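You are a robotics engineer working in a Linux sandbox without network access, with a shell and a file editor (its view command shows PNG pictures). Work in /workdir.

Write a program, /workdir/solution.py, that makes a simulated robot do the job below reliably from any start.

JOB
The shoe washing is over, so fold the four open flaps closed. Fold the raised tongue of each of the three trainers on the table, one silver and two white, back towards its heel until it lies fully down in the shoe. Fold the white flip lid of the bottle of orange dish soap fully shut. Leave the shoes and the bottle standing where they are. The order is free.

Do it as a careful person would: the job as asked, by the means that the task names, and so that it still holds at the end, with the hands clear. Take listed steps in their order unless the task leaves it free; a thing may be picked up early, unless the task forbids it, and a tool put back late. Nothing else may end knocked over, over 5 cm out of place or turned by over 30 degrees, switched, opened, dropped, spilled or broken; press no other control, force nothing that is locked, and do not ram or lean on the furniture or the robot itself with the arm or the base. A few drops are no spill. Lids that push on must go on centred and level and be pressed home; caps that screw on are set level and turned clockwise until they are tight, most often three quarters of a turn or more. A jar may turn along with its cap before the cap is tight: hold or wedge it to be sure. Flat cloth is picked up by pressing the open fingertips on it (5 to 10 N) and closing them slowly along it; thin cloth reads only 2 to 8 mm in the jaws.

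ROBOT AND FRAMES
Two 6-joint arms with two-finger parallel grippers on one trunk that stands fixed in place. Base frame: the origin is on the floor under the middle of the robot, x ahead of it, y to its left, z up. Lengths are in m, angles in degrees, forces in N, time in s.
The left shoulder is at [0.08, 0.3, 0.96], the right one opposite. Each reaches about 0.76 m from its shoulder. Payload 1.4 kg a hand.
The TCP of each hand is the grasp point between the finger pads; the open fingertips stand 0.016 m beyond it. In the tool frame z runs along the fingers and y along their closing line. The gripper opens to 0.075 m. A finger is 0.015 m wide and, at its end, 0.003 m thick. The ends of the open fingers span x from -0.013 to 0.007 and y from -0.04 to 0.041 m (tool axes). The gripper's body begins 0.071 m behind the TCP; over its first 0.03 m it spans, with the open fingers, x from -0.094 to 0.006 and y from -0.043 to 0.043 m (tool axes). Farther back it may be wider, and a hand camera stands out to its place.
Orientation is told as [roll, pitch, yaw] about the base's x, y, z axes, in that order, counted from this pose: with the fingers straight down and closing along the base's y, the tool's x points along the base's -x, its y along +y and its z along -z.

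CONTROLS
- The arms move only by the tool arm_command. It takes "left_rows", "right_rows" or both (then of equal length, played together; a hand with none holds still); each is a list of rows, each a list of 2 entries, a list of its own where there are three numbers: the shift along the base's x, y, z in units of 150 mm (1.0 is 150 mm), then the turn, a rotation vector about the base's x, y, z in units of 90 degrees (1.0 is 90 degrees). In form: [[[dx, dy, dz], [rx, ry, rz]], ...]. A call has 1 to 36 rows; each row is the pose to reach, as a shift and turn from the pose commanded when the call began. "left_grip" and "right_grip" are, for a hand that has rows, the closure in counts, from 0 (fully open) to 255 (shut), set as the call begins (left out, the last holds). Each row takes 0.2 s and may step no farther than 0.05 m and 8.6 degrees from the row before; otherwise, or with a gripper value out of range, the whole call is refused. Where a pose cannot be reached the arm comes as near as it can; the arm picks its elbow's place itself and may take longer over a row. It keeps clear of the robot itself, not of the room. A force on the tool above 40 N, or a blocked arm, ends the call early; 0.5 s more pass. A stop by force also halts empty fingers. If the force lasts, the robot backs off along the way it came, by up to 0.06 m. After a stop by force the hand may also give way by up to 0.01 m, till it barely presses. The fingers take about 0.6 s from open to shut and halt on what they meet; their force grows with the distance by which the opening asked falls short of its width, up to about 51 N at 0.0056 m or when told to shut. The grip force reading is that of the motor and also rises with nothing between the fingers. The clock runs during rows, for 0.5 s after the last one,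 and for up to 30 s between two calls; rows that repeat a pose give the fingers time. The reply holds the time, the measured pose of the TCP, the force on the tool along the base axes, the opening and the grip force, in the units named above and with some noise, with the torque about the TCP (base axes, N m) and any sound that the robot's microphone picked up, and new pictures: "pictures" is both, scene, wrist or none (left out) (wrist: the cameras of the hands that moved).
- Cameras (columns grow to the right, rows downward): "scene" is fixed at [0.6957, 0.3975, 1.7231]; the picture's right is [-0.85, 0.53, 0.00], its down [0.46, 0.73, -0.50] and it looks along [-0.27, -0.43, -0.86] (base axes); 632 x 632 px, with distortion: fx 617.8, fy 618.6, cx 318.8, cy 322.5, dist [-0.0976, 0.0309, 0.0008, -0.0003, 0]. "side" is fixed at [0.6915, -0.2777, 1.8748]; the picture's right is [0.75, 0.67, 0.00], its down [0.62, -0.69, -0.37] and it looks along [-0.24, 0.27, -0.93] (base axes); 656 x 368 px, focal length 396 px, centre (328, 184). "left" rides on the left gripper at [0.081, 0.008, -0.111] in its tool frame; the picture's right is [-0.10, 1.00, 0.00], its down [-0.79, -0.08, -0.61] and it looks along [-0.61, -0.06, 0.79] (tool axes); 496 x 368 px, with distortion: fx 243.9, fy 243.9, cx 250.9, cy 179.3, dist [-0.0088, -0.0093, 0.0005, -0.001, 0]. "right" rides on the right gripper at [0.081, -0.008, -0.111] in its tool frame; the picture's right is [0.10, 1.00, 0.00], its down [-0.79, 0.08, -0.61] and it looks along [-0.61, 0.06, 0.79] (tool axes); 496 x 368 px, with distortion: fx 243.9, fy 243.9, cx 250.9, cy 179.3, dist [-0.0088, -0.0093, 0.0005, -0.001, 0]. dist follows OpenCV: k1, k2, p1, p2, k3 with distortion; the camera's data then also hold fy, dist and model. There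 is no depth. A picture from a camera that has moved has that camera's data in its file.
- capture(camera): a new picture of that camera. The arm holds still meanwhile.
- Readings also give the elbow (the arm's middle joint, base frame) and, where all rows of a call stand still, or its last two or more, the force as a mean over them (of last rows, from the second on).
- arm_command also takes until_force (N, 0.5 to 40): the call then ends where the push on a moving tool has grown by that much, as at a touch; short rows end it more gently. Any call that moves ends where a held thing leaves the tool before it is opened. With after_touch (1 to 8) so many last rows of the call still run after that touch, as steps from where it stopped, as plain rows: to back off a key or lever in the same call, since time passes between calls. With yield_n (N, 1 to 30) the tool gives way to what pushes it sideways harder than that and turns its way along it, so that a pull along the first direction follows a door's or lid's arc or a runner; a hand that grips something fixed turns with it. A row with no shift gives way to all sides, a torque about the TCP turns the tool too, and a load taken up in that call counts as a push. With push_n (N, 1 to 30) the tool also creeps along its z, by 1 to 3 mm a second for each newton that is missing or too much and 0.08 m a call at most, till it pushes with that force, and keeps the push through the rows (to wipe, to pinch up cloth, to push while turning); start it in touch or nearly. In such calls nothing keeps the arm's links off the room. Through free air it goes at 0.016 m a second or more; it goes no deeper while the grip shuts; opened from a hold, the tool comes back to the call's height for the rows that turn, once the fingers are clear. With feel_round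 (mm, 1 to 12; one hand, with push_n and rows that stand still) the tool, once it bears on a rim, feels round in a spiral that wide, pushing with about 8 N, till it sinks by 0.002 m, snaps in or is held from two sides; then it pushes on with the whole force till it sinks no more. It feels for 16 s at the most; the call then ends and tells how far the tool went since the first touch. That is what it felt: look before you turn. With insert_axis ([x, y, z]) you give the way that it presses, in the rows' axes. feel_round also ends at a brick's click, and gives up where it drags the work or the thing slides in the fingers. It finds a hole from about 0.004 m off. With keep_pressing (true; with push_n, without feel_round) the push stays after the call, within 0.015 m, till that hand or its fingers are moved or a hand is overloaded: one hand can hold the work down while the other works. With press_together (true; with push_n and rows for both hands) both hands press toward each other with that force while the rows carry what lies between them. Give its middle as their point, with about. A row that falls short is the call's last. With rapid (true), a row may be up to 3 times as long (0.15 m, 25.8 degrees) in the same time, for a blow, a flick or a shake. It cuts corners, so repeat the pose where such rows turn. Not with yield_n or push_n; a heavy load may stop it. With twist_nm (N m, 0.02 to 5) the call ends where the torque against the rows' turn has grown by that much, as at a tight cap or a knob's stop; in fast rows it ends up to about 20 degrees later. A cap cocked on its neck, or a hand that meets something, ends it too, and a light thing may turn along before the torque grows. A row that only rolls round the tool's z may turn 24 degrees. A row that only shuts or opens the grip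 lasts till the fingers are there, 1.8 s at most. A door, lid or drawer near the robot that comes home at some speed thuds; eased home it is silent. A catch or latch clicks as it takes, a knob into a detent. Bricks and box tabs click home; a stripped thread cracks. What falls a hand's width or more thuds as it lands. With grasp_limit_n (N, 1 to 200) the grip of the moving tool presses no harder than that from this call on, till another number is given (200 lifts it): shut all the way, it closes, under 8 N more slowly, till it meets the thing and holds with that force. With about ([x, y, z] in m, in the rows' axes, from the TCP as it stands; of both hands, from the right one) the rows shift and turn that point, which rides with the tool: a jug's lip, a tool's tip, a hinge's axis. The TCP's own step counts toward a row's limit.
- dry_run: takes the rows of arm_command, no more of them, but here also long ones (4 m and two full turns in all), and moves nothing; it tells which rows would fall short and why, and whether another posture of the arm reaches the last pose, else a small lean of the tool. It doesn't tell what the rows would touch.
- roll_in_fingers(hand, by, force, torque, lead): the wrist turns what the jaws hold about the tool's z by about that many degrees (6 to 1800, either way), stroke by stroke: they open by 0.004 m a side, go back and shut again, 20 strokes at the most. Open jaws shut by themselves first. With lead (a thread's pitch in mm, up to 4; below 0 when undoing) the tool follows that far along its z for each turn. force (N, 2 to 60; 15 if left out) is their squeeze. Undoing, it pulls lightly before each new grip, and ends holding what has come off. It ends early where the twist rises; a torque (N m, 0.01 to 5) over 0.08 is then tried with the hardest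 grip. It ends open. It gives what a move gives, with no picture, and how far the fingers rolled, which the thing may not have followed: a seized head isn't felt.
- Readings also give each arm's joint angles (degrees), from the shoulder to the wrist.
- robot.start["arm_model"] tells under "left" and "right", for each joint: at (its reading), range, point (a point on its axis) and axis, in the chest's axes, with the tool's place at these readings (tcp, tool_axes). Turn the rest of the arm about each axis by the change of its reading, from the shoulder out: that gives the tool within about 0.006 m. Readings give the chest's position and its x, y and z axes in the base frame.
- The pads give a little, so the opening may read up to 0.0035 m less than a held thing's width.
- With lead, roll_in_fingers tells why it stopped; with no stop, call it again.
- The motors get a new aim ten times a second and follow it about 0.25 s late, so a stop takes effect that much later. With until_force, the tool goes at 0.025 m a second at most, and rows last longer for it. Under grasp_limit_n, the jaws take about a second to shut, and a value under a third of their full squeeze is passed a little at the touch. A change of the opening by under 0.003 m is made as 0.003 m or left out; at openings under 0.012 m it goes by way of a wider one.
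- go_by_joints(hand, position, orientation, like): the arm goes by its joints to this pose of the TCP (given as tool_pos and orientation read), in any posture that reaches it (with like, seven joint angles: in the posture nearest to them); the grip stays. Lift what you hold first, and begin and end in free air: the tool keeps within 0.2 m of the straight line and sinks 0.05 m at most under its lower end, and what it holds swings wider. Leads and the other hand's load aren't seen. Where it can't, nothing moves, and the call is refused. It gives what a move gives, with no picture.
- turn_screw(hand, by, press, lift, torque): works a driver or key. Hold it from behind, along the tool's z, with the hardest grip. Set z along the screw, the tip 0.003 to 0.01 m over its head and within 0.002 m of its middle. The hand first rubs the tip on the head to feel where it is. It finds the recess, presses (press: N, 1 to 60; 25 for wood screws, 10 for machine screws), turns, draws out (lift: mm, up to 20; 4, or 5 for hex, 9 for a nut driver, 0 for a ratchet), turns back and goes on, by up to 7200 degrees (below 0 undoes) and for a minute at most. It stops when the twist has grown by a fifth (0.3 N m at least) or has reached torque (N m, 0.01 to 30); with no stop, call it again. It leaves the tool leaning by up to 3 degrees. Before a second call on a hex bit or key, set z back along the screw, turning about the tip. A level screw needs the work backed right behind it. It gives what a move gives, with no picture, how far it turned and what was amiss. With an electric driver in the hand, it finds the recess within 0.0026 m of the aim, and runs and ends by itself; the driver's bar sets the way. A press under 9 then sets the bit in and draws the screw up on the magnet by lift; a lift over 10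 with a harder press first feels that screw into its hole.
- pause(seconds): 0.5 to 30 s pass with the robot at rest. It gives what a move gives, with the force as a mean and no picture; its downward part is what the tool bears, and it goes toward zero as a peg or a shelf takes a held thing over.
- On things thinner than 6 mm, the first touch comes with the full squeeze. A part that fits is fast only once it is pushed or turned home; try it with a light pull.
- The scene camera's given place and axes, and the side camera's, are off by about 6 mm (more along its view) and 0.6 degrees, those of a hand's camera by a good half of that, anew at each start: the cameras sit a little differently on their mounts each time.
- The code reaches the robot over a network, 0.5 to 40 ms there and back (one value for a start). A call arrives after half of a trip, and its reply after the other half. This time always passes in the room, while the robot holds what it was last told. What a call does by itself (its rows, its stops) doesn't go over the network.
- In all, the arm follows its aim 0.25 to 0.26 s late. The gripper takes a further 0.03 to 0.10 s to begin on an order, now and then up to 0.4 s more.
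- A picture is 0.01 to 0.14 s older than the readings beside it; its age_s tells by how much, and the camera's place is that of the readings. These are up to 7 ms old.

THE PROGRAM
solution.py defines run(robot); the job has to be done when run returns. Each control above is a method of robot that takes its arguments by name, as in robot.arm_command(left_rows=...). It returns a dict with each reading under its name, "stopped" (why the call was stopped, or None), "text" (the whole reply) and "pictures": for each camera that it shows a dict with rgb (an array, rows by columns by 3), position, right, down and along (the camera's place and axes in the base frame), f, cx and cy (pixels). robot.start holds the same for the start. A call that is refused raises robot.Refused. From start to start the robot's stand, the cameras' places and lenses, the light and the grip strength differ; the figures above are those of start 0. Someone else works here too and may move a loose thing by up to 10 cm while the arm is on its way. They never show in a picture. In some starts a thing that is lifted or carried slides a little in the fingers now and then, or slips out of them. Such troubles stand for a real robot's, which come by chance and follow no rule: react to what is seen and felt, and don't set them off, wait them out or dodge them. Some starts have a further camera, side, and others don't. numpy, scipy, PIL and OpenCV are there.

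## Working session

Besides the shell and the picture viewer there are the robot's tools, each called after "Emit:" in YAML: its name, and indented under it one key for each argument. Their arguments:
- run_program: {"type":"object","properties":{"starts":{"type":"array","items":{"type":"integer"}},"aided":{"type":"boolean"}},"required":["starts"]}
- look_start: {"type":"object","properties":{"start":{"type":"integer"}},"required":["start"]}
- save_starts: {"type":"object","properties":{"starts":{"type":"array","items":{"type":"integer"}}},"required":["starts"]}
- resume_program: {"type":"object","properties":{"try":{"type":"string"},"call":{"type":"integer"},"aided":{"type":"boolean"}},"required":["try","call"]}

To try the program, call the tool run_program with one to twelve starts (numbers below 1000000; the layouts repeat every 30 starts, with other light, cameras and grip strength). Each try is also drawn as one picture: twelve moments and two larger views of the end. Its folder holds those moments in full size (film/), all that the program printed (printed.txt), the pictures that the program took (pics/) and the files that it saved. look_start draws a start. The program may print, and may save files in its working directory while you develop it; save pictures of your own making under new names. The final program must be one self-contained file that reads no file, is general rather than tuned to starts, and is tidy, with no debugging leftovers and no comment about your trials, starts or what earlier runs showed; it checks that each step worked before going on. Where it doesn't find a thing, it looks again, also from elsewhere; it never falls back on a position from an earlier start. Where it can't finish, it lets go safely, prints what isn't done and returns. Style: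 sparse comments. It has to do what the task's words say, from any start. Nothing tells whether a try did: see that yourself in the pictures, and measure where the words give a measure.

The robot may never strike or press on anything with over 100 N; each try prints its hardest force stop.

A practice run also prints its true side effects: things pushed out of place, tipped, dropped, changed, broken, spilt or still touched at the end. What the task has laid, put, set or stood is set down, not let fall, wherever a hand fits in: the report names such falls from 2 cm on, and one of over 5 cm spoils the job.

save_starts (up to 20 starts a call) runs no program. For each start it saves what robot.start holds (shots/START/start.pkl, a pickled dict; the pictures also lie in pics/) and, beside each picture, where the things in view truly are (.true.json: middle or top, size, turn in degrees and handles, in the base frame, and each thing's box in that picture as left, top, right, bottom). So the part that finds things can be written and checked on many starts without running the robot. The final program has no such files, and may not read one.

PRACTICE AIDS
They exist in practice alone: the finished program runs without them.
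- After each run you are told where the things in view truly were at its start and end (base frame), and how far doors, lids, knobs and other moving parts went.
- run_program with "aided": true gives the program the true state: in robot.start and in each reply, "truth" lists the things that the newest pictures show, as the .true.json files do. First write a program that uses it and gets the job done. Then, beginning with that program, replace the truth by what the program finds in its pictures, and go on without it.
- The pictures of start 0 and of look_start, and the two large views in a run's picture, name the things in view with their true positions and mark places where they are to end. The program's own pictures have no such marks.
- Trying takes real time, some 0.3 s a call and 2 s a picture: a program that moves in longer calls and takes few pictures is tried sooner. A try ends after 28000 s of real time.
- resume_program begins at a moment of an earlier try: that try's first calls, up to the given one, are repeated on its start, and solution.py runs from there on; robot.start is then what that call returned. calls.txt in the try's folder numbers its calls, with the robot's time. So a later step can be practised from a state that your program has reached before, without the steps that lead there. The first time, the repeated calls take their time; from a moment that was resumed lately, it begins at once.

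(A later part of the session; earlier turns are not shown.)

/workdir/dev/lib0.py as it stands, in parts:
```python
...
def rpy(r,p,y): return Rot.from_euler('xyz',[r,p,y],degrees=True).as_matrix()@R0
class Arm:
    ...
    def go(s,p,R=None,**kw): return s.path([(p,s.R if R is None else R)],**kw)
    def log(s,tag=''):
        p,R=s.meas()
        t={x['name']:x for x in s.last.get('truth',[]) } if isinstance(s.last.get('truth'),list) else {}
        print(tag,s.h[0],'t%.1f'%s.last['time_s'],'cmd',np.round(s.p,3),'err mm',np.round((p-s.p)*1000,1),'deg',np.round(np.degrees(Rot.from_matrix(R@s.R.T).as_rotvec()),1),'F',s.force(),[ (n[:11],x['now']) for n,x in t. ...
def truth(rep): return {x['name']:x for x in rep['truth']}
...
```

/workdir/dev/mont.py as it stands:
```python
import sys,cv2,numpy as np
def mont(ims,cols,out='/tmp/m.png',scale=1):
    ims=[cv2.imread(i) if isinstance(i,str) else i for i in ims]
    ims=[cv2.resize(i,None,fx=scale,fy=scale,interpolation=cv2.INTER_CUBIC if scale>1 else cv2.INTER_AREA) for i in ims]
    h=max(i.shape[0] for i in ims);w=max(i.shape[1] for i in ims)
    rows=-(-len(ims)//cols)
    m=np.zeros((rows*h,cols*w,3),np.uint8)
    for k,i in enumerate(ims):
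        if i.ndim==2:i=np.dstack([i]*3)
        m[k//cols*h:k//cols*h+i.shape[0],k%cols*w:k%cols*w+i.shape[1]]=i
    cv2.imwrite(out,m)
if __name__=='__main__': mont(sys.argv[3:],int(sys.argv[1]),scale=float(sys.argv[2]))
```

Emit:
run_program:
  starts: [0,1,2,4]
  aided: true

```text
start 0: the program ran to its end; ended at 116 s after 101 calls; force stops 0; side effects: none; picture: runs/009_start0/film.png
truly, at the start (base frame, m): silver trainer tongue middle [0.522, -0.3, 0.831], turned to 100.1 degrees (shut 0.0, open 150.0); white left trainer tongue middle [0.554, -0.1, 0.832], turned to 70.0 degrees (shut 0.0, open 150.0); white right trainer tongue middle [0.554, 0.1, 0.832], turned to 70.0 degrees (shut 0.0, open 150.0); dish soap flip lid middle [0.6, 0.302, 0.987], turned to 88.0 degrees (shut 0.0, open 150.0); dish soap bottle middle [0.6, 0.28, 0.843], turned 90.0 degrees; white right trainer middle [0.622, 0.099, 0.774], turned -180.0 degrees; green brush pot middle [0.75, 0.418, 0.763], turned 90.0 degrees; silver trainer middle [0.622, -0.301, 0.775], turned -180.0 degrees; red brush pot middle [0.732, 0.518, 0.763], turned 90.0 degrees
truly, at the end (base frame, m): silver trainer tongue middle [0.622, -0.3, 0.81], turned to -0.0 degrees (shut 0.0, open 150.0); white left trainer tongue middle [0.612, -0.1, 0.805], turned to -0.0 degrees (shut 0.0, open 150.0); white right trainer tongue middle [0.612, 0.1, 0.805], turned to -0.0 degrees (shut 0.0, open 150.0); dish soap flip lid middle [0.6, 0.28, 0.973], turned to -0.0 degrees (shut 0.0, open 150.0); dish soap bottle middle [0.6, 0.28, 0.843], turned 90.0 degrees
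truly, parts that move: silver trainer tongue turns from 0 (shut) to 150 (open) degrees: 100.1 at the start, -0 to 100.1 on the way, -0 at the end; white left trainer tongue turns from 0 (shut) to 150 (open) degrees: 70 at the start, -0 to 70 on the way, -0 at the end; white right trainer tongue turns from 0 (shut) to 150 (open) degrees: 70 at the start, -0 to 70 on the way, -0 at the end; dish soap flip lid turns from 0 (shut) to 150 (open) degrees: 88 at the start, -0 to 88 on the way, -0 at the end
{'stopped': None, 'text': "left hand would fall short: row 1 (row 1: the arm can't take that pose from this posture; short by 0.18 m and 0.0 degrees; no clear posture reaches the last pose from here)", 'left hand would fall short': "row 1 (row 1: the arm can't take that pose from this posture; short by 0.18 m and 0.0 degrees; no clear posture reaches the last pose from here)", 'truth': [{'name': 'silver trainer tongue', 'centre': [0.522, -0.3, 0.831], 'handles': [[0.501, -0.3, 0.841]], 'moves': 'turns', 'axis': [0.0, -1.0, 0.0], 'pivot': [0.563, -0.3, 0.779], 'now': 100.1, 'shut_open': [0.0, 150.0]}, {'name': 'white left trainer tongue', 'centre': [0.554, -0.1, 0.832], 'handles': [[0.542, -0.1, 0.862]], 'moves': 'turns', 'axis': [0.0, -1.0, 0.0], 'pivot': [0.564, -0.1, 0.777], 'now': 70.0, 'shut_open': [0.0, 150.0]}, {'name': 'white right trainer tongue', 'centre': [0.554, 0.1, 0.832], 'handles': [[0.542, 0.1, 0.862]], 'moves': 'turns', 'axis': [0.0, -1.0, 0.0], 'pivot': [0.564, 0.1, 0.778], 'now': 70.0, 'shut_open': [0.0, 150.0]}, {'name': 'dish soap flip lid', 'centre': [0.6, 0.302, 0.987], 'handles': [[0.6, 0.304, 1.005]], 'moves': 'turns', 'axis': [-1.0, 0.0, 0.0], 'pivot': [0.6, 0.299, 0.968], 'now': 88.0, 'shut_open': [0.0, 150.0]}, {'name': 'dish soap bottle', 'centre':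 [0.6, 0.28, 0.843], 'size': [0.084, 0.054, 0.247], 'yaw': 90.0, 'tilt': 0, 'foot_top_z': [0.72, 0.967]}], 'pictures': {}}
  feel 10 [0.6288 0.0984 0.8098] 0.0188 0.0035
white right trainer tongue -0.0
  feel 7 [ 0.629  -0.3008  0.8261] 0.0191 0.0029
silver trainer tongue -0.0
  feel 4 [ 0.6305 -0.0979  0.8368] 0.0168 0.0049
white left trainer tongue -0.0
lid 24.0 {'name': 'dish soap bottle', 'centre': [0.6, 0.28, 0.843], 'size': [0.084, 0.054, 0.247], 'yaw': 90.0, 'tilt': 0, 'foot_top_z': [0.72, 0.967]}
  feel 4 [0.6032 0.2689 0.9733] 0.0183 0.0046
PRESS 20 click
END [('silver trainer tongue', -0.0), ('white left trainer tongue', -0.0), ('white right trainer tongue', -0.0), ('dish soap flip lid', -0.0)]

start 1: the program ran to its end; ended at 148 s after 116 calls; force stops 0; side effects: none; picture: runs/009_start1/film.png
truly, at the start (base frame, m): silver trainer tongue middle [0.422, -0.3, 0.831], turned to 100.1 degrees (shut 0.0, open 150.0); white left trainer tongue middle [0.454, -0.1, 0.832], turned to 70.0 degrees (shut 0.0, open 150.0); white right trainer tongue middle [0.454, 0.1, 0.832], turned to 70.0 degrees (shut 0.0, open 150.0); dish soap flip lid middle [0.5, 0.302, 0.987], turned to 88.0 degrees (shut 0.0, open 150.0); silver trainer middle [0.522, -0.301, 0.775], turned -180.0 degrees; dish soap bottle middle [0.5, 0.28, 0.843], turned 90.0 degrees; white left trainer middle [0.522, -0.099, 0.774], turned 180.0 degrees; white right trainer middle [0.522, 0.099, 0.774], turned -180.0 degrees; green brush pot middle [0.65, 0.418, 0.763], turned 90.0 degrees; red brush pot middle [0.632, 0.518, 0.763], turned 90.0 degrees
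truly, at the end (base frame, m): silver trainer tongue middle [0.521, -0.301, 0.81], turned to 0.5 degrees (shut 0.0, open 150.0); white left trainer tongue middle [0.513, -0.1, 0.805], turned to -0.0 degrees (shut 0.0, open 150.0); white right trainer tongue middle [0.514, 0.099, 0.805], turned to -0.0 degrees (shut 0.0, open 150.0); dish soap flip lid middle [0.5, 0.302, 0.987], turned to 88.1 degrees (shut 0.0, open 150.0); dish soap bottle middle [0.5, 0.28, 0.843], turned 90.0 degrees; silver trainer middle [0.522, -0.301, 0.775], turned 180.0 degrees
truly, parts that move: silver trainer tongue turns from 0 (shut) to 150 (open) degrees: 100.1 at the start, 0.1 to 100.1 on the way, 0.5 at the end; white left trainer tongue turns from 0 (shut) to 150 (open) degrees: 70 at the start, -0 to 70 on the way, -0 at the end; white right trainer tongue turns from 0 (shut) to 150 (open) degrees: 70 at the start, -0 to 70 on the way, -0 at the end; dish soap flip lid turns from 0 (shut) to 150 (open) degrees: 88 at the start, 88 to 88.1 on the way, 88.1 at the end
 100.1, 'shut_open': [0.0, 150.0]}, {'name': 'white left trainer tongue', 'centre': [0.454, -0.1, 0.832], 'handles': [[0.442, -0.1, 0.862]], 'moves': 'turns', 'axis': [0.0, -1.0, 0.0], 'pivot': [0.464, -0.1, 0.777], 'now': 70.0, 'shut_open': [0.0, 150.0]}, {'name': 'white right trainer tongue', 'centre': [0.454, 0.1, 0.832], 'handles': [[0.442, 0.1, 0.862]], 'moves': 'turns', 'axis': [0.0, -1.0, 0.0], 'pivot': [0.464, 0.1, 0.778], 'now': 70.0, 'shut_open': [0.0, 150.0]}, {'name': 'dish soap flip lid', 'centre': [0.5, 0.302, 0.987], 'handles': [[0.5, 0.304, 1.005]], 'moves': 'turns', 'axis': [-1.0, 0.0, 0.0], 'pivot': [0.5, 0.299, 0.968], 'now': 88.0, 'shut_open': [0.0, 150.0]}, {'name': 'dish soap bottle', 'centre':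 [0.5, 0.28, 0.843], 'size': [0.084, 0.054, 0.247], 'yaw': 90.0, 'tilt': 0, 'foot_top_z': [0.72, 0.967]}, {'name': 'silver trainer', 'centre': [0.522, -0.301, 0.775], 'size': [0.266, 0.104, 0.109], 'yaw': -180.0, 'tilt': 0, 'foot_top_z': [0.72, 0.829]}], 'pictures': {}}
  feel 12 [0.5275 0.1006 0.8012] 0.0202 0.0008
white right trainer tongue -0.0
  feel 9 [ 0.5287 -0.3004  0.8153] 0.0183 -0.0003
silver trainer tongue 0.5
  feel 8 [ 0.5278 -0.1     0.8206] 0.0206 0.0015
white left trainer tongue -0.0
lid 88.0 {'name': 'dish soap bottle', 'centre': [0.5, 0.28, 0.843], 'size': [0.084, 0.054, 0.247], 'yaw': 90.0, 'tilt': 0, 'foot_top_z': [0.72, 0.967]}
  feel 7 [0.5058 0.2684 0.9564] 0.0164 0.0041
STOP time_s: 142.4
left_tool_pos: [0.5097, 0.2681, 0.9752]
left_orientation: [-1.9, -43.1, 1.7]
left_contact_force: [-2.9, 0.3, 1.2]
left_wrist_torque: [0.0, 0.02, 0.0]
left_width: 0.0
left_grip_force: 35.3
left_joint angles: [4.5, 10.9, 0.0, 101.7, 24.3, 92.3, 4.5]
left_elbow: [0.1299, 0.2949, 1.2189]
right_tool_pos: [0.2931, -0.4802, 1.0462]
right_orientation: [-0.5, -36.1, 0.1]
right_contact_force: [0.1, 0.4, 0.5]
right_wrist_torque: [0.01, 0.02, -0.01]
right_width: 0.0
right_grip_force: 39.7
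right_joint angles: [-46.4, -11.6, 0.0, 103.0, 61.6, 65.1, -40.2]
right_elbow: [0.0371, -0.2761, 1.2191]
left joints allow a turn about the tool's z of: [120.0, -110.0]
chest position: [0.0001, -0.0001, 0.9599]
chest axes: [[1.0, 0.0, 0.0], [0.0, 1.0, 0.0], [0.0, 0.0, 1.0]]
stops so far: 1
stopped in row 22 (left hand): the arm was blocked (hand on something outside); the commanded pose is now the measured one
PRESS 36 None
END [('silver trainer tongue', 0.5), ('white left trainer tongue', -0.0), ('white right trainer tongue', -0.0), ('dish soap flip lid', 88.1)]

start 2: the program crashed; ended at 130 s after 93 calls; force stops 0; side effects: none; picture: runs/009_start2/film.png
truly, at the start (base frame, m): silver trainer tongue middle [0.472, -0.3, 0.831], turned to 100.1 degrees (shut 0.0, open 150.0); white left trainer tongue middle [0.504, -0.1, 0.832], turned to 70.0 degrees (shut 0.0, open 150.0); white right trainer tongue middle [0.504, 0.1, 0.832], turned to 70.0 degrees (shut 0.0, open 150.0); dish soap flip lid middle [0.55, 0.302, 0.987], turned to 88.0 degrees (shut 0.0, open 150.0); dish soap bottle middle [0.55, 0.28, 0.843], turned 90.0 degrees; white right trainer middle [0.572, 0.099, 0.774], turned -180.0 degrees; green brush pot middle [0.7, 0.418, 0.763], turned 90.0 degrees; silver trainer middle [0.572, -0.301, 0.775], turned -180.0 degrees; red brush pot middle [0.682, 0.518, 0.763], turned 90.0 degrees
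truly, at the end (base frame, m): silver trainer tongue middle [0.572, -0.3, 0.81], turned to 0.4 degrees (shut 0.0, open 150.0); white left trainer tongue middle [0.562, -0.1, 0.805], turned to -0.0 degrees (shut 0.0, open 150.0); white right trainer tongue middle [0.562, 0.1, 0.805], turned to -0.0 degrees (shut 0.0, open 150.0); dish soap flip lid middle [0.551, 0.281, 0.975], turned to 6.1 degrees (shut 0.0, open 150.0); dish soap bottle middle [0.551, 0.28, 0.844], turned 90.0 degrees; white right trainer middle [0.572, 0.099, 0.774], turned 180.0 degrees; green brush pot middle [0.7, 0.418, 0.763], turned 90.0 degrees; red brush pot middle [0.682, 0.518, 0.763], turned 90.0 degrees; silver trainer middle [0.572, -0.301, 0.775], turned 180.0 degrees
truly, parts that move: silver trainer tongue turns from 0 (shut) to 150 (open) degrees: 100.1 at the start, -0 to 100.1 on the way, 0.4 at the end; white left trainer tongue turns from 0 (shut) to 150 (open) degrees: 70 at the start, -0 to 70 on the way, -0 at the end; white right trainer tongue turns from 0 (shut) to 150 (open) degrees: 70 at the start, -0 to 70 on the way, -0 at the end; dish soap flip lid turns from 0 (shut) to 150 (open) degrees: 88 at the start, 5.9 to 88 on the way, 6.1 at the end
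, 'now': 88.0, 'shut_open': [0.0, 150.0]}, {'name': 'dish soap bottle', 'centre': [0.55, 0.28, 0.843], 'size': [0.084, 0.054, 0.247], 'yaw': 90.0, 'tilt': 0, 'foot_top_z': [0.72, 0.967]}, {'name': 'silver trainer', 'centre': [0.572, -0.301, 0.775], 'size': [0.266, 0.104, 0.109], 'yaw': -180.0, 'tilt': 0, 'foot_top_z': [0.72, 0.829]}], 'pictures': {}}
  feel 4 [0.5804 0.0975 0.8401] 0.0191 0.004
white right trainer tongue -0.0
  feel 8 [ 0.5804 -0.2994  0.8215] 0.0195 0.0028
silver trainer tongue 0.4
  feel 6 [ 0.5788 -0.0993  0.8274] 0.0174 0.0039
white left trainer tongue -0.0
lid 5.9 {'name': 'dish soap bottle', 'centre': [0.553, 0.279, 0.844], 'size': [0.084, 0.054, 0.247], 'yaw': 90.0, 'tilt': 2, 'foot_top_z': [0.72, 0.969]}
  feel 1 [0.5607 0.2728 0.9908] 0.0208 0.0109
STOP time_s: 128.6
left_tool_pos: [0.5619, 0.2748, 1.009]
left_orientation: [-1.0, -41.9, 0.9]
left_contact_force: [-1.0, -0.7, 3.3]
left_wrist_torque: [-0.03, 0.03, -0.02]
left_width: 0.0
left_grip_force: 46.3
left_joint angles: [3.2, 23.0, 0.0, 77.5, 37.7, 91.7, 3.0]
left_elbow: [0.1831, 0.293, 1.2029]
right_tool_pos: [0.293, -0.4802, 1.0443]
right_orientation: [-0.5, -36.2, 0.0]
right_contact_force: [-0.2, -0.1, -0.4]
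right_wrist_torque: [0.0, -0.02, -0.02]
right_width: 0.0
right_grip_force: 41.3
right_joint angles: [-46.4, -11.8, 0.0, 103.7, 60.9, 65.1, -40.1]
right_elbow: [0.0368, -0.275, 1.2181]
left joints allow a turn about the tool's z of: [120.0, -110.0]
chest position: [-0.0001, -0.0001, 0.9602]
chest axes: [[1.0, 0.0, 0.0], [0.0, 1.0, 0.0], [0.0, 0.0, 1.0]]
stops so far: 1
stopped in row 21 (left hand): the arm was blocked (hand on something outside); the commanded pose is now the measured one
PRESS 36 None
Traceback (most recent call last):
  File "solution.py", line 125, in run
    to(a,[nose(a)+[0,0,.03]],R,step=.01);look('lid up',['left'])
                                         ~~~~^^^^^^^^^^^^^^^^^^^
  File "solution.py", line 67, in look
    if 'size' in x and n in T and np.linalg.norm(np.subtract(x['centre'],T[n]['centre']))>.004: print('MOVED',tag,r['time_s'],n,T[n]['centre'],x['centre'],T[n]['yaw'],x['yaw'])
                                                                                                                  ~^^^^^^^^^^
KeyError: 'time_s'

start 4: the program ran to its end; ended at 123 s after 103 calls; force stops 0; side effects: none; picture: runs/009_start4/film.png
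truly, at the start (base frame, m): silver trainer tongue middle [0.422, -0.3, 0.831], turned to 100.1 degrees (shut 0.0, open 150.0); white left trainer tongue middle [0.454, -0.1, 0.832], turned to 70.0 degrees (shut 0.0, open 150.0); white right trainer tongue middle [0.454, 0.1, 0.832], turned to 70.0 degrees (shut 0.0, open 150.0); dish soap flip lid middle [0.5, 0.302, 0.987], turned to 88.0 degrees (shut 0.0, open 150.0); silver trainer middle [0.522, -0.301, 0.775], turned -180.0 degrees; dish soap bottle middle [0.5, 0.28, 0.843], turned 90.0 degrees; white left trainer middle [0.522, -0.099, 0.774], turned 180.0 degrees; white right trainer middle [0.522, 0.099, 0.774], turned -180.0 degrees; green brush pot middle [0.65, 0.418, 0.763], turned 90.0 degrees; red brush pot middle [0.632, 0.518, 0.763], turned 90.0 degrees
truly, at the end (base frame, m): silver trainer tongue middle [0.52, -0.3, 0.812], turned to 2.4 degrees (shut 0.0, open 150.0); white left trainer tongue middle [0.512, -0.1, 0.805], turned to -0.0 degrees (shut 0.0, open 150.0); white right trainer tongue middle [0.512, 0.1, 0.805], turned to -0.0 degrees (shut 0.0, open 150.0); dish soap flip lid middle [0.5, 0.28, 0.973], turned to -0.0 degrees (shut 0.0, open 150.0); dish soap bottle middle [0.5, 0.28, 0.843], turned 90.0 degrees; silver trainer middle [0.522, -0.301, 0.775], turned -180.0 degrees; red brush pot middle [0.632, 0.518, 0.763], turned 90.0 degrees
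truly, parts that move: silver trainer tongue turns from 0 (shut) to 150 (open) degrees: 100.1 at the start, 1.5 to 100.1 on the way, 2.4 at the end; white left trainer tongue turns from 0 (shut) to 150 (open) degrees: 70 at the start, -0 to 70 on the way, -0 at the end; white right trainer tongue turns from 0 (shut) to 150 (open) degrees: 70 at the start, -0 to 70 on the way, -0 at the end; dish soap flip lid turns from 0 (shut) to 150 (open) degrees: 88 at the start, -0 to 88 on the way, -0 at the end
{'stopped': None, 'text': "left hand would fall short: row 1 (row 1: the arm can't take that pose from this posture; short by 0.18 m and 0.0 degrees; no clear posture reaches the last pose from here)", 'left hand would fall short': "row 1 (row 1: the arm can't take that pose from this posture; short by 0.18 m and 0.0 degrees; no clear posture reaches the last pose from here)", 'truth': [{'name': 'silver trainer tongue', 'centre': [0.422, -0.3, 0.831], 'handles': [[0.401, -0.3, 0.841]], 'moves': 'turns', 'axis': [0.0, -1.0, 0.0], 'pivot': [0.463, -0.3, 0.779], 'now': 100.1, 'shut_open': [0.0, 150.0]}, {'name': 'white left trainer tongue', 'centre': [0.454, -0.1, 0.832], 'handles': [[0.442, -0.1, 0.862]], 'moves': 'turns', 'axis': [0.0, -1.0, 0.0], 'pivot': [0.464, -0.1, 0.777], 'now': 70.0, 'shut_open': [0.0, 150.0]}, {'name': 'white right trainer tongue', 'centre': [0.454, 0.1, 0.832], 'handles': [[0.442, 0.1, 0.862]], 'moves': 'turns', 'axis': [0.0, -1.0, 0.0], 'pivot': [0.464, 0.1, 0.778], 'now': 70.0, 'shut_open': [0.0, 150.0]}, {'name': 'dish soap flip lid', 'centre': [0.5, 0.302, 0.987], 'handles': [[0.5, 0.304, 1.005]], 'moves': 'turns', 'axis': [-1.0, 0.0, 0.0], 'pivot': [0.5, 0.299, 0.968], 'now': 88.0, 'shut_open': [0.0, 150.0]}, {'name': 'dish soap bottle', 'centre':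 [0.5, 0.28, 0.843], 'size': [0.084, 0.054, 0.247], 'yaw': 90.0, 'tilt': 0, 'foot_top_z': [0.72, 0.967]}, {'name': 'silver trainer', 'centre': [0.522, -0.301, 0.775], 'size': [0.266, 0.104, 0.109], 'yaw': -180.0, 'tilt': 0, 'foot_top_z': [0.72, 0.829]}, {'name': 'red brush pot', 'centre': [0.632, 0.518, 0.763], 'size': [0.094, 0.092, 0.085], 'yaw': 90.0, 'tilt': 0, 'foot_top_z': [0.72, 0.805]}], 'pictures': {}}
  feel 7 [0.5274 0.0999 0.8234] 0.0174 0.0025
white right trainer tongue -0.0
  feel 9 [ 0.5294 -0.2986  0.8145] 0.0175 0.0002
silver trainer tongue 2.4
  feel 8 [ 0.5261 -0.1002  0.8165] 0.0165 0.0003
white left trainer tongue -0.0
lid 8.7 {'name': 'dish soap bottle', 'centre': [0.5, 0.28, 0.843], 'size': [0.084, 0.054, 0.247], 'yaw': 90.0, 'tilt': 0, 'foot_top_z': [0.72, 0.967]}
  feel 2 [0.5043 0.2683 0.9832] 0.0182 0.0052
PRESS 24 click
END [('silver trainer tongue', 2.4), ('white left trainer tongue', -0.0), ('white right trainer tongue', -0.0), ('dish soap flip lid', -0.0)]
```

```bash
cd /workdir/runs; python3 ../dev/mont.py 4 0.9 $(ls 009_start1/pics/*left.png | tail -7 | head -4) $(ls 009_start2/pics/*left.png | tail -6 | head -4) $(ls 009_start0/pics/*left.png | tail -7 | head -4)
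```

```text
(no output)
```

View /tmp/m.png

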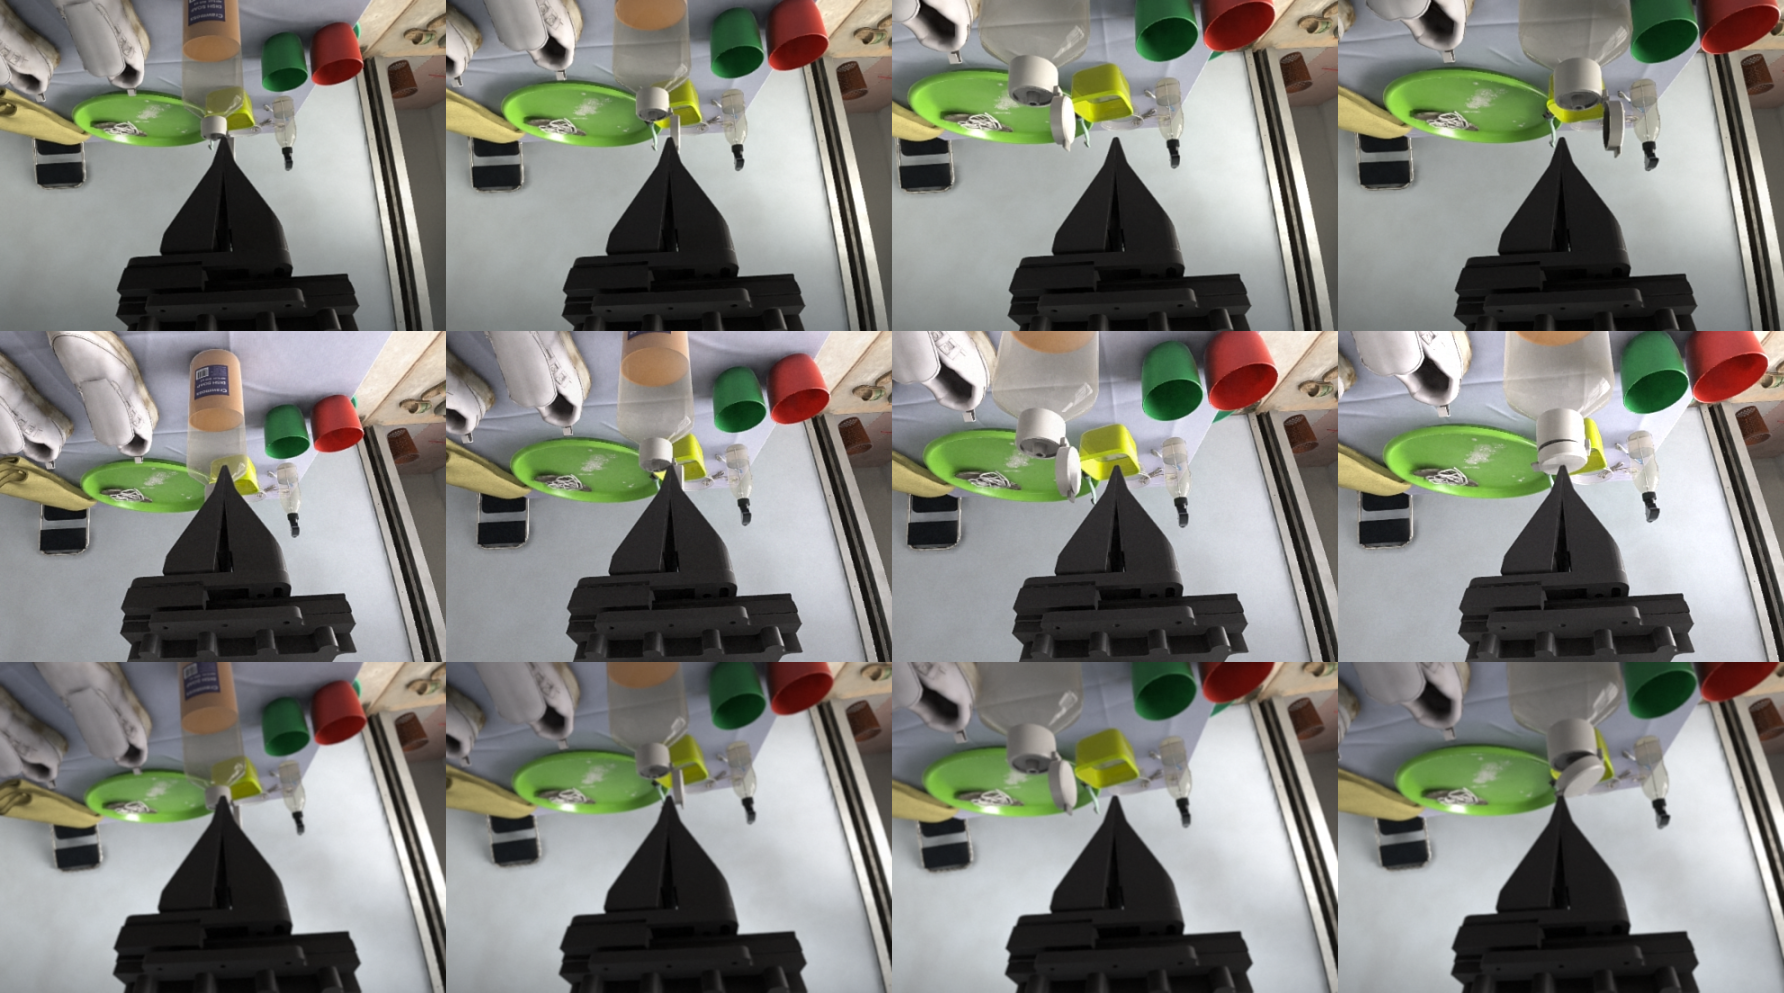

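```bash
cd /workdir/dev; cat > data.py <<'E'
import pickle,json,glob,numpy as np,cv2
def shot(s):
    d=pickle.load(open(f'/workdir/shots/{s}/start.pkl','rb'))
    d['true']={c:{t['name']:t for t in json.load(open(f'/workdir/shots/{s}/pics/000_{c}.true.json'))['things']} for c in d['pictures']}
    d['bx']=[v['dish soap bottle']['centre'][0] for v in d['true'].values() if 'dish soap bottle' in v][0]
    return d
def proj(c,P):
    Q=(np.asarray(P,float)-c['position'])@np.array([c['right'],c['down'],c['along']]).T
    x,y=Q[...,0]/Q[...,2],Q[...,1]/Q[...,2]
    k1,k2,p1,p2,k3=c.get('dist',np.zeros(5))
    r=x*x+y*y;g=1+r*(k1+r*(k2+r*k3))
    return np.stack([c['f']*(x*g+2*p1*x*y+p2*(r+2*x*x))+c['cx'],c.get('fy',c['f'])*(y*g+p1*(r+2*y*y)+2*p2*x*y)+c['cy']],-1)
def rect(c,o,a,b,na,nb,px=.0005):
    i,j=np.meshgrid(np.arange(na)*px,np.arange(nb)*px)
    uv=proj(c,np.array(o)+i[...,None]*np.array(a)+j[...,None]*np.array(b)).astype('f4')
    return cv2.remap(c['rgb'],uv[...,0],uv[...,1],cv2.INTER_CUBIC)
E
python3 - <<'E'
from data import *
from mont import mont
L=pickle.load(open('/workdir/runs/009_start1/log.pkl','rb'))
print([l['tag'] for l in L])
ims=[L[0]['pics']['left']['rgb'],L[0]['pics']['right']['rgb'],L[1]['pics']['left']['rgb'],L[2]['pics']['left']['rgb'],L[3]['pics']['left']['rgb'],L[4]['pics']['right']['rgb'],L[5]['pics']['right']['rgb'],L[6]['pics']['right']['rgb'],L[9]['pics']['right']['rgb']]
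mont([i[::-1,::-1,::-1] for i in ims],3,scale=1.1)
E
```

```text
['rest', 'white right trainer tongue high', 'white right trainer tongue pre', 'white right trainer tongue after', 'silver trainer tongue high', 'silver trainer tongue pre', 'silver trainer tongue after', 'white left trainer tongue high', 'white left trainer tongue pre', 'white left trainer tongue after', 'lid far', 'lid near', 'lid beside', 'lid folded', 'lid touch', 'lid up', 'lid after', 'end']
```

View /tmp/m.png

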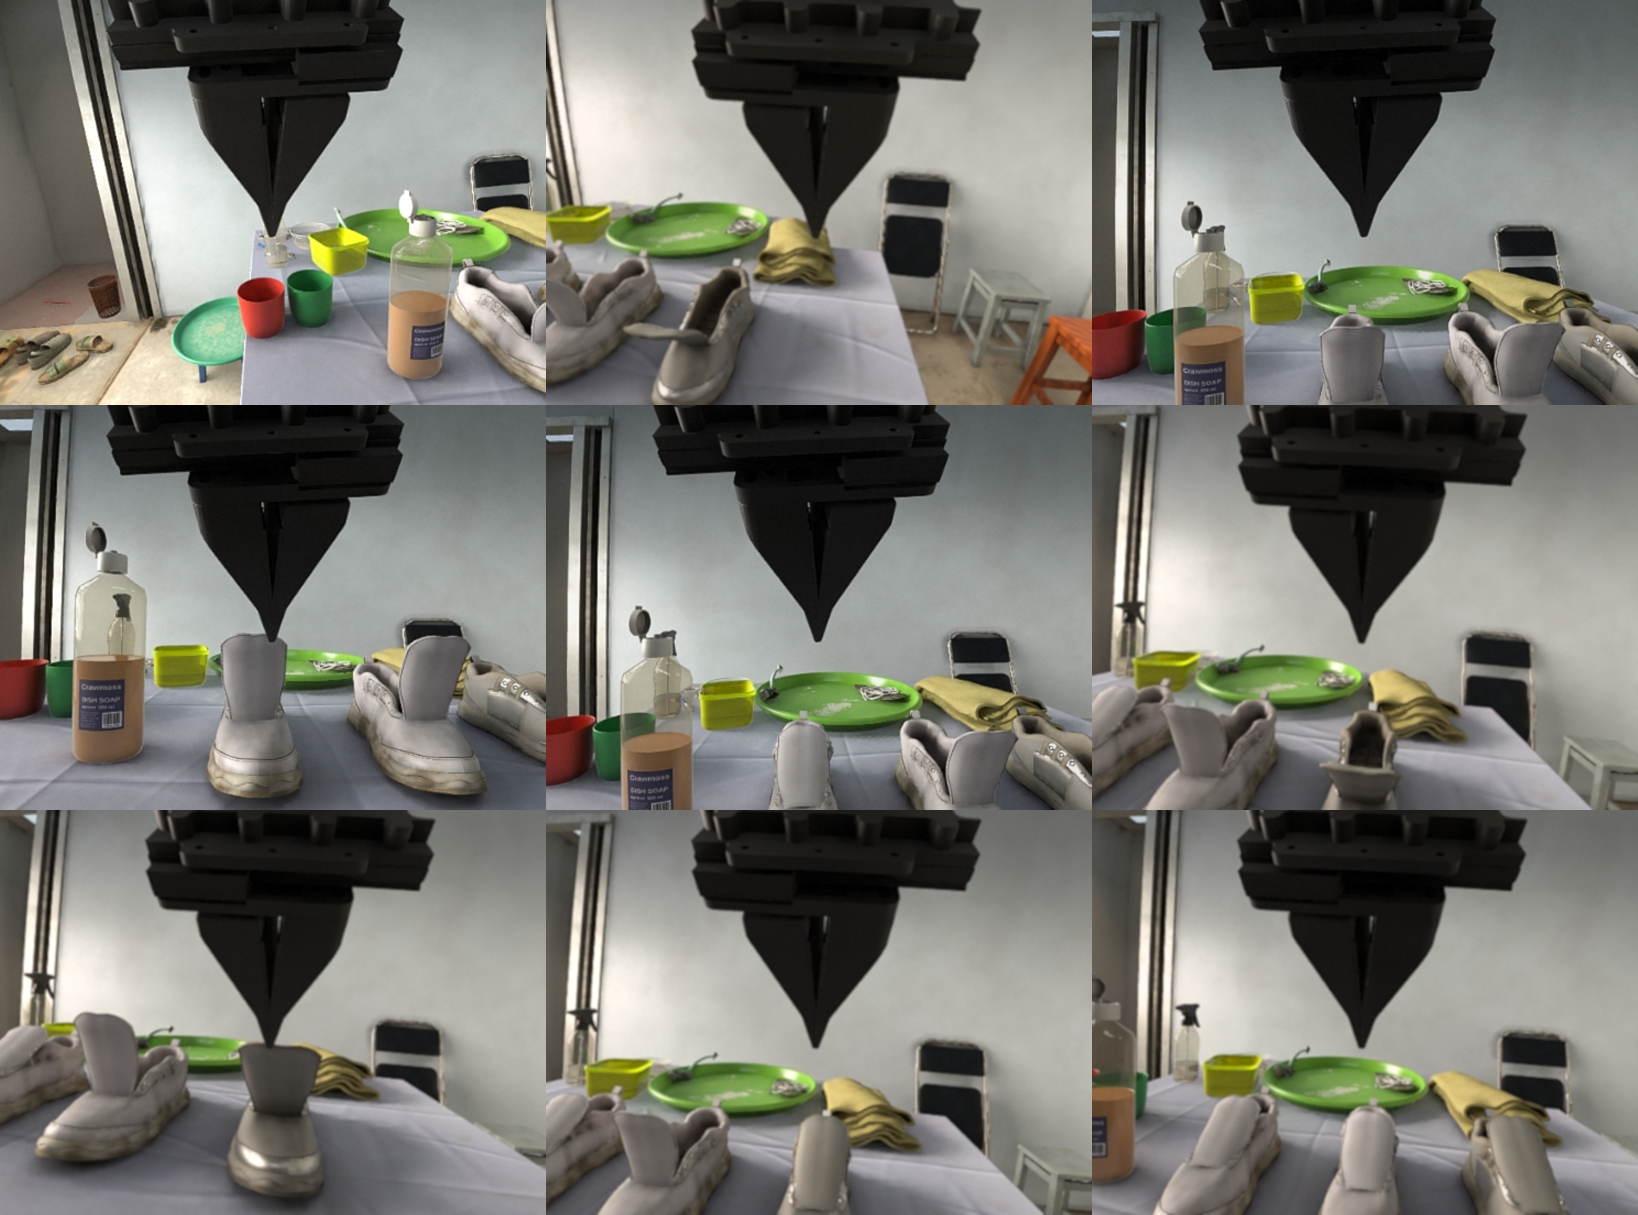

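```bash
cd /workdir && cat > dev/e4.py <<'E'
import pickle
def run(robot):
    A={h:Arm(robot,h) for h in ('left','right')}
    LOG=[]
    def shot(a,tag):
        r=robot.capture(camera=a.h);LOG.append(dict(tag=tag,pics=r['pictures'],truth=truth(r),read={k:v for k,v in a.last.items() if k not in('pictures','truth')}))
    a=A['right'];b=A['left']
    shot(a,'open');shot(b,'open')
    a.go(a.p+[-.02,0,.09]);b.go(b.p+[-.02,0,.12])
    a.go([.40,-.52,.95],rpy(0,-50,60));a.go([.51,-.47,.85],rpy(0,-50,85),hold=2);shot(a,'silver side')
    a.go([.51,-.47,.95],rpy(0,-30,85),hold=2);shot(a,'silver side hi')
    a.go([.40,-.4,1.0],rpy(0,0,0));a.go([.5,-.3,.96],rpy(0,15,0),hold=2);shot(a,'silver top')
    a.go([.47,-.1,.96],rpy(0,15,0),hold=2);shot(a,'white top')
    a.go([.47,-.2,.96],rpy(0,-15,70),hold=2);shot(a,'white side hi')
    a.go([.35,-.4,1.0],rpy(0,-20,0))
    b.go([.36,.33,1.0],rpy(0,-50,0));b.go([.40,.33,.88],rpy(0,-52,0),hold=2);shot(b,'bottle')
    b.go([.42,.33,.94],hold=2);shot(b,'bottle');b.go([.45,.33,.96],hold=2);shot(b,'bottle');b.go([.47,.34,.96],hold=2);shot(b,'bottle')
    b.go([.40,.33,1.06]);b.go([.45,.28,1.06],rpy(0,-20,0),hold=2);shot(b,'bottle top')
    pickle.dump(LOG,open('log.pkl','wb'))
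E
cat dev/lib0.py dev/e4.py > solution.py
```

```text
(no output)
```

Emit:
run_program:
  starts: [10]
  aided: true

```text
start 10: the program ran to its end; ended at 31 s after 29 calls; force stops 0; side effects: none; picture: runs/010_start10/film.png
truly, at the start (base frame, m): silver trainer tongue middle [0.422, -0.3, 0.831], turned to 100.1 degrees (shut 0.0, open 150.0); white left trainer tongue middle [0.454, -0.1, 0.832], turned to 70.0 degrees (shut 0.0, open 150.0); white right trainer tongue middle [0.454, 0.1, 0.832], turned to 70.0 degrees (shut 0.0, open 150.0); dish soap flip lid middle [0.5, 0.302, 0.987], turned to 88.0 degrees (shut 0.0, open 150.0); silver trainer middle [0.522, -0.301, 0.775], turned -180.0 degrees; dish soap bottle middle [0.5, 0.28, 0.843], turned 90.0 degrees; white left trainer middle [0.522, -0.099, 0.774], turned 180.0 degrees; white right trainer middle [0.522, 0.099, 0.774], turned -180.0 degrees; green brush pot middle [0.65, 0.418, 0.763], turned 90.0 degrees; red brush pot middle [0.632, 0.518, 0.763], turned 90.0 degrees
truly, at the end (base frame, m): silver trainer tongue middle [0.422, -0.3, 0.831], turned to 100.1 degrees (shut 0.0, open 150.0); white left trainer tongue middle [0.454, -0.1, 0.832], turned to 70.0 degrees (shut 0.0, open 150.0); white right trainer tongue middle [0.454, 0.1, 0.832], turned to 70.0 degrees (shut 0.0, open 150.0); dish soap flip lid middle [0.5, 0.302, 0.987], turned to 88.0 degrees (shut 0.0, open 150.0); dish soap bottle middle [0.5, 0.28, 0.843], turned 90.0 degrees; white right trainer middle [0.522, 0.099, 0.774], turned -180.0 degrees; green brush pot middle [0.65, 0.418, 0.763], turned 90.0 degrees; red brush pot middle [0.632, 0.518, 0.763], turned 90.0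 degrees
truly, parts that move: silver trainer tongue turns from 0 (shut) to 150 (open) degrees: 100.1 at the start, 100.1 to 100.1 on the way, 100.1 at the end; white left trainer tongue turns from 0 (shut) to 150 (open) degrees: 70 at the start, 70 to 70 on the way, 70 at the end; white right trainer tongue turns from 0 (shut) to 150 (open) degrees: 70 at the start, 70 to 70 on the way, 70 at the end; dish soap flip lid turns from 0 (shut) to 150 (open) degrees: 88 at the start, 88 to 88 on the way, 88 at the end
```

```bash
cd /workdir/dev; python3 - <<'E'
from data import *
from mont import mont
L=pickle.load(open('/workdir/runs/010_start10/log.pkl','rb'))
ims=[list(l['pics'].values())[0]['rgb'] for l in L[2:]]
mont([i[::-1,::-1,::-1] for i in ims[:5]+ims[5:6]+ims[7:]],3,scale=1.1)
E
```

```text
(no output)
```

View /tmp/m.png

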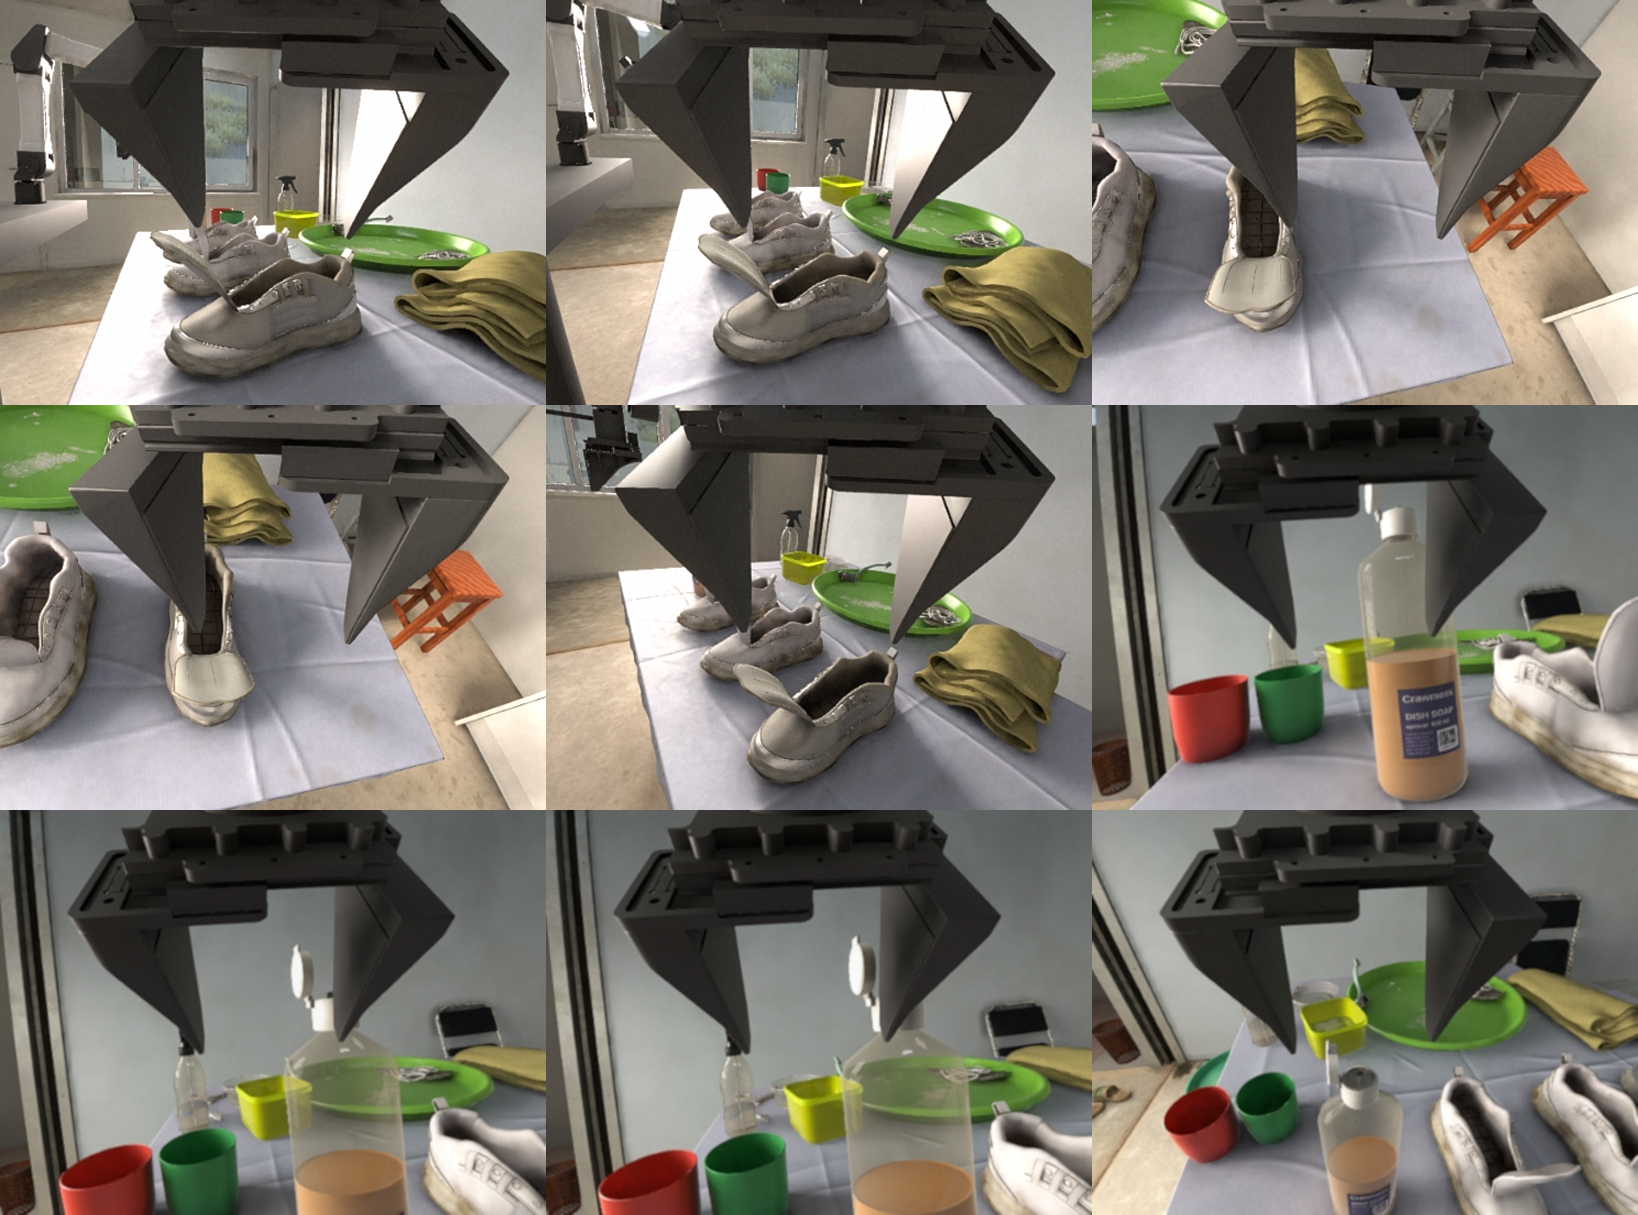

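```bash
cd /workdir/dev; python3 - <<'E'
from data import *
from mont import mont
def grid(im,o,px=.0005,flip=False):
    im=im[...,::-1].copy()
    for i in range(0,im.shape[1],40):
        cv2.line(im,(i,0),(i,im.shape[0]),(0,255,255),1) if i%200==0 else None
        cv2.putText(im,str(round(o[0]*100+i*px*100)),(i,10),0,.35,(0,0,255))
        for j in range(0,im.shape[0],40): cv2.circle(im,(i,j),1,(0,0,255),-1)
    for j in range(0,im.shape[0],40): cv2.putText(im,str(round(o[1]*100+(-1 if flip else 1)*j*px*100)),(0,j),0,.35,(255,0,0))
    return im
out=[]
d=shot(1);px=d['bx']-.036
out.append(grid(rect(d['pictures']['side'],[px-.1,.1-.08,.745],[1,0,0],[0,1,0],640,320),(-.1,-.08)))
out.append(grid(rect(d['pictures']['side'],[px-.1,.1-.08,.80],[1,0,0],[0,1,0],640,320),(-.1,-.08)))
d=shot(36);px=d['bx']-.036
d=shot(17);px=d['bx']-.036
out.append(grid(rect(d['pictures']['scene'],[px-.1,.1-.08,.745],[1,0,0],[0,1,0],640,320),(-.1,-.08)))
out.append(grid(rect(d['pictures']['scene'],[px-.1,.1-.08,.80],[1,0,0],[0,1,0],640,320),(-.1,-.08)))
d=shot(15);px=d['bx']-.036
out.append(grid(rect(d['pictures']['scene'],[px-.1,-.1-.035,.90],[1,0,0],[0,0,-1],640,400),(-.1,.18),flip=True))
d=shot(23);px=d['bx']-.036
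out.append(grid(rect(d['pictures']['scene'],[px-.1,-.3+.035,.90],[1,0,0],[0,0,-1],640,400),(-.1,.18),flip=True))
mont(out,2)
E
```

```text
(no output)
```

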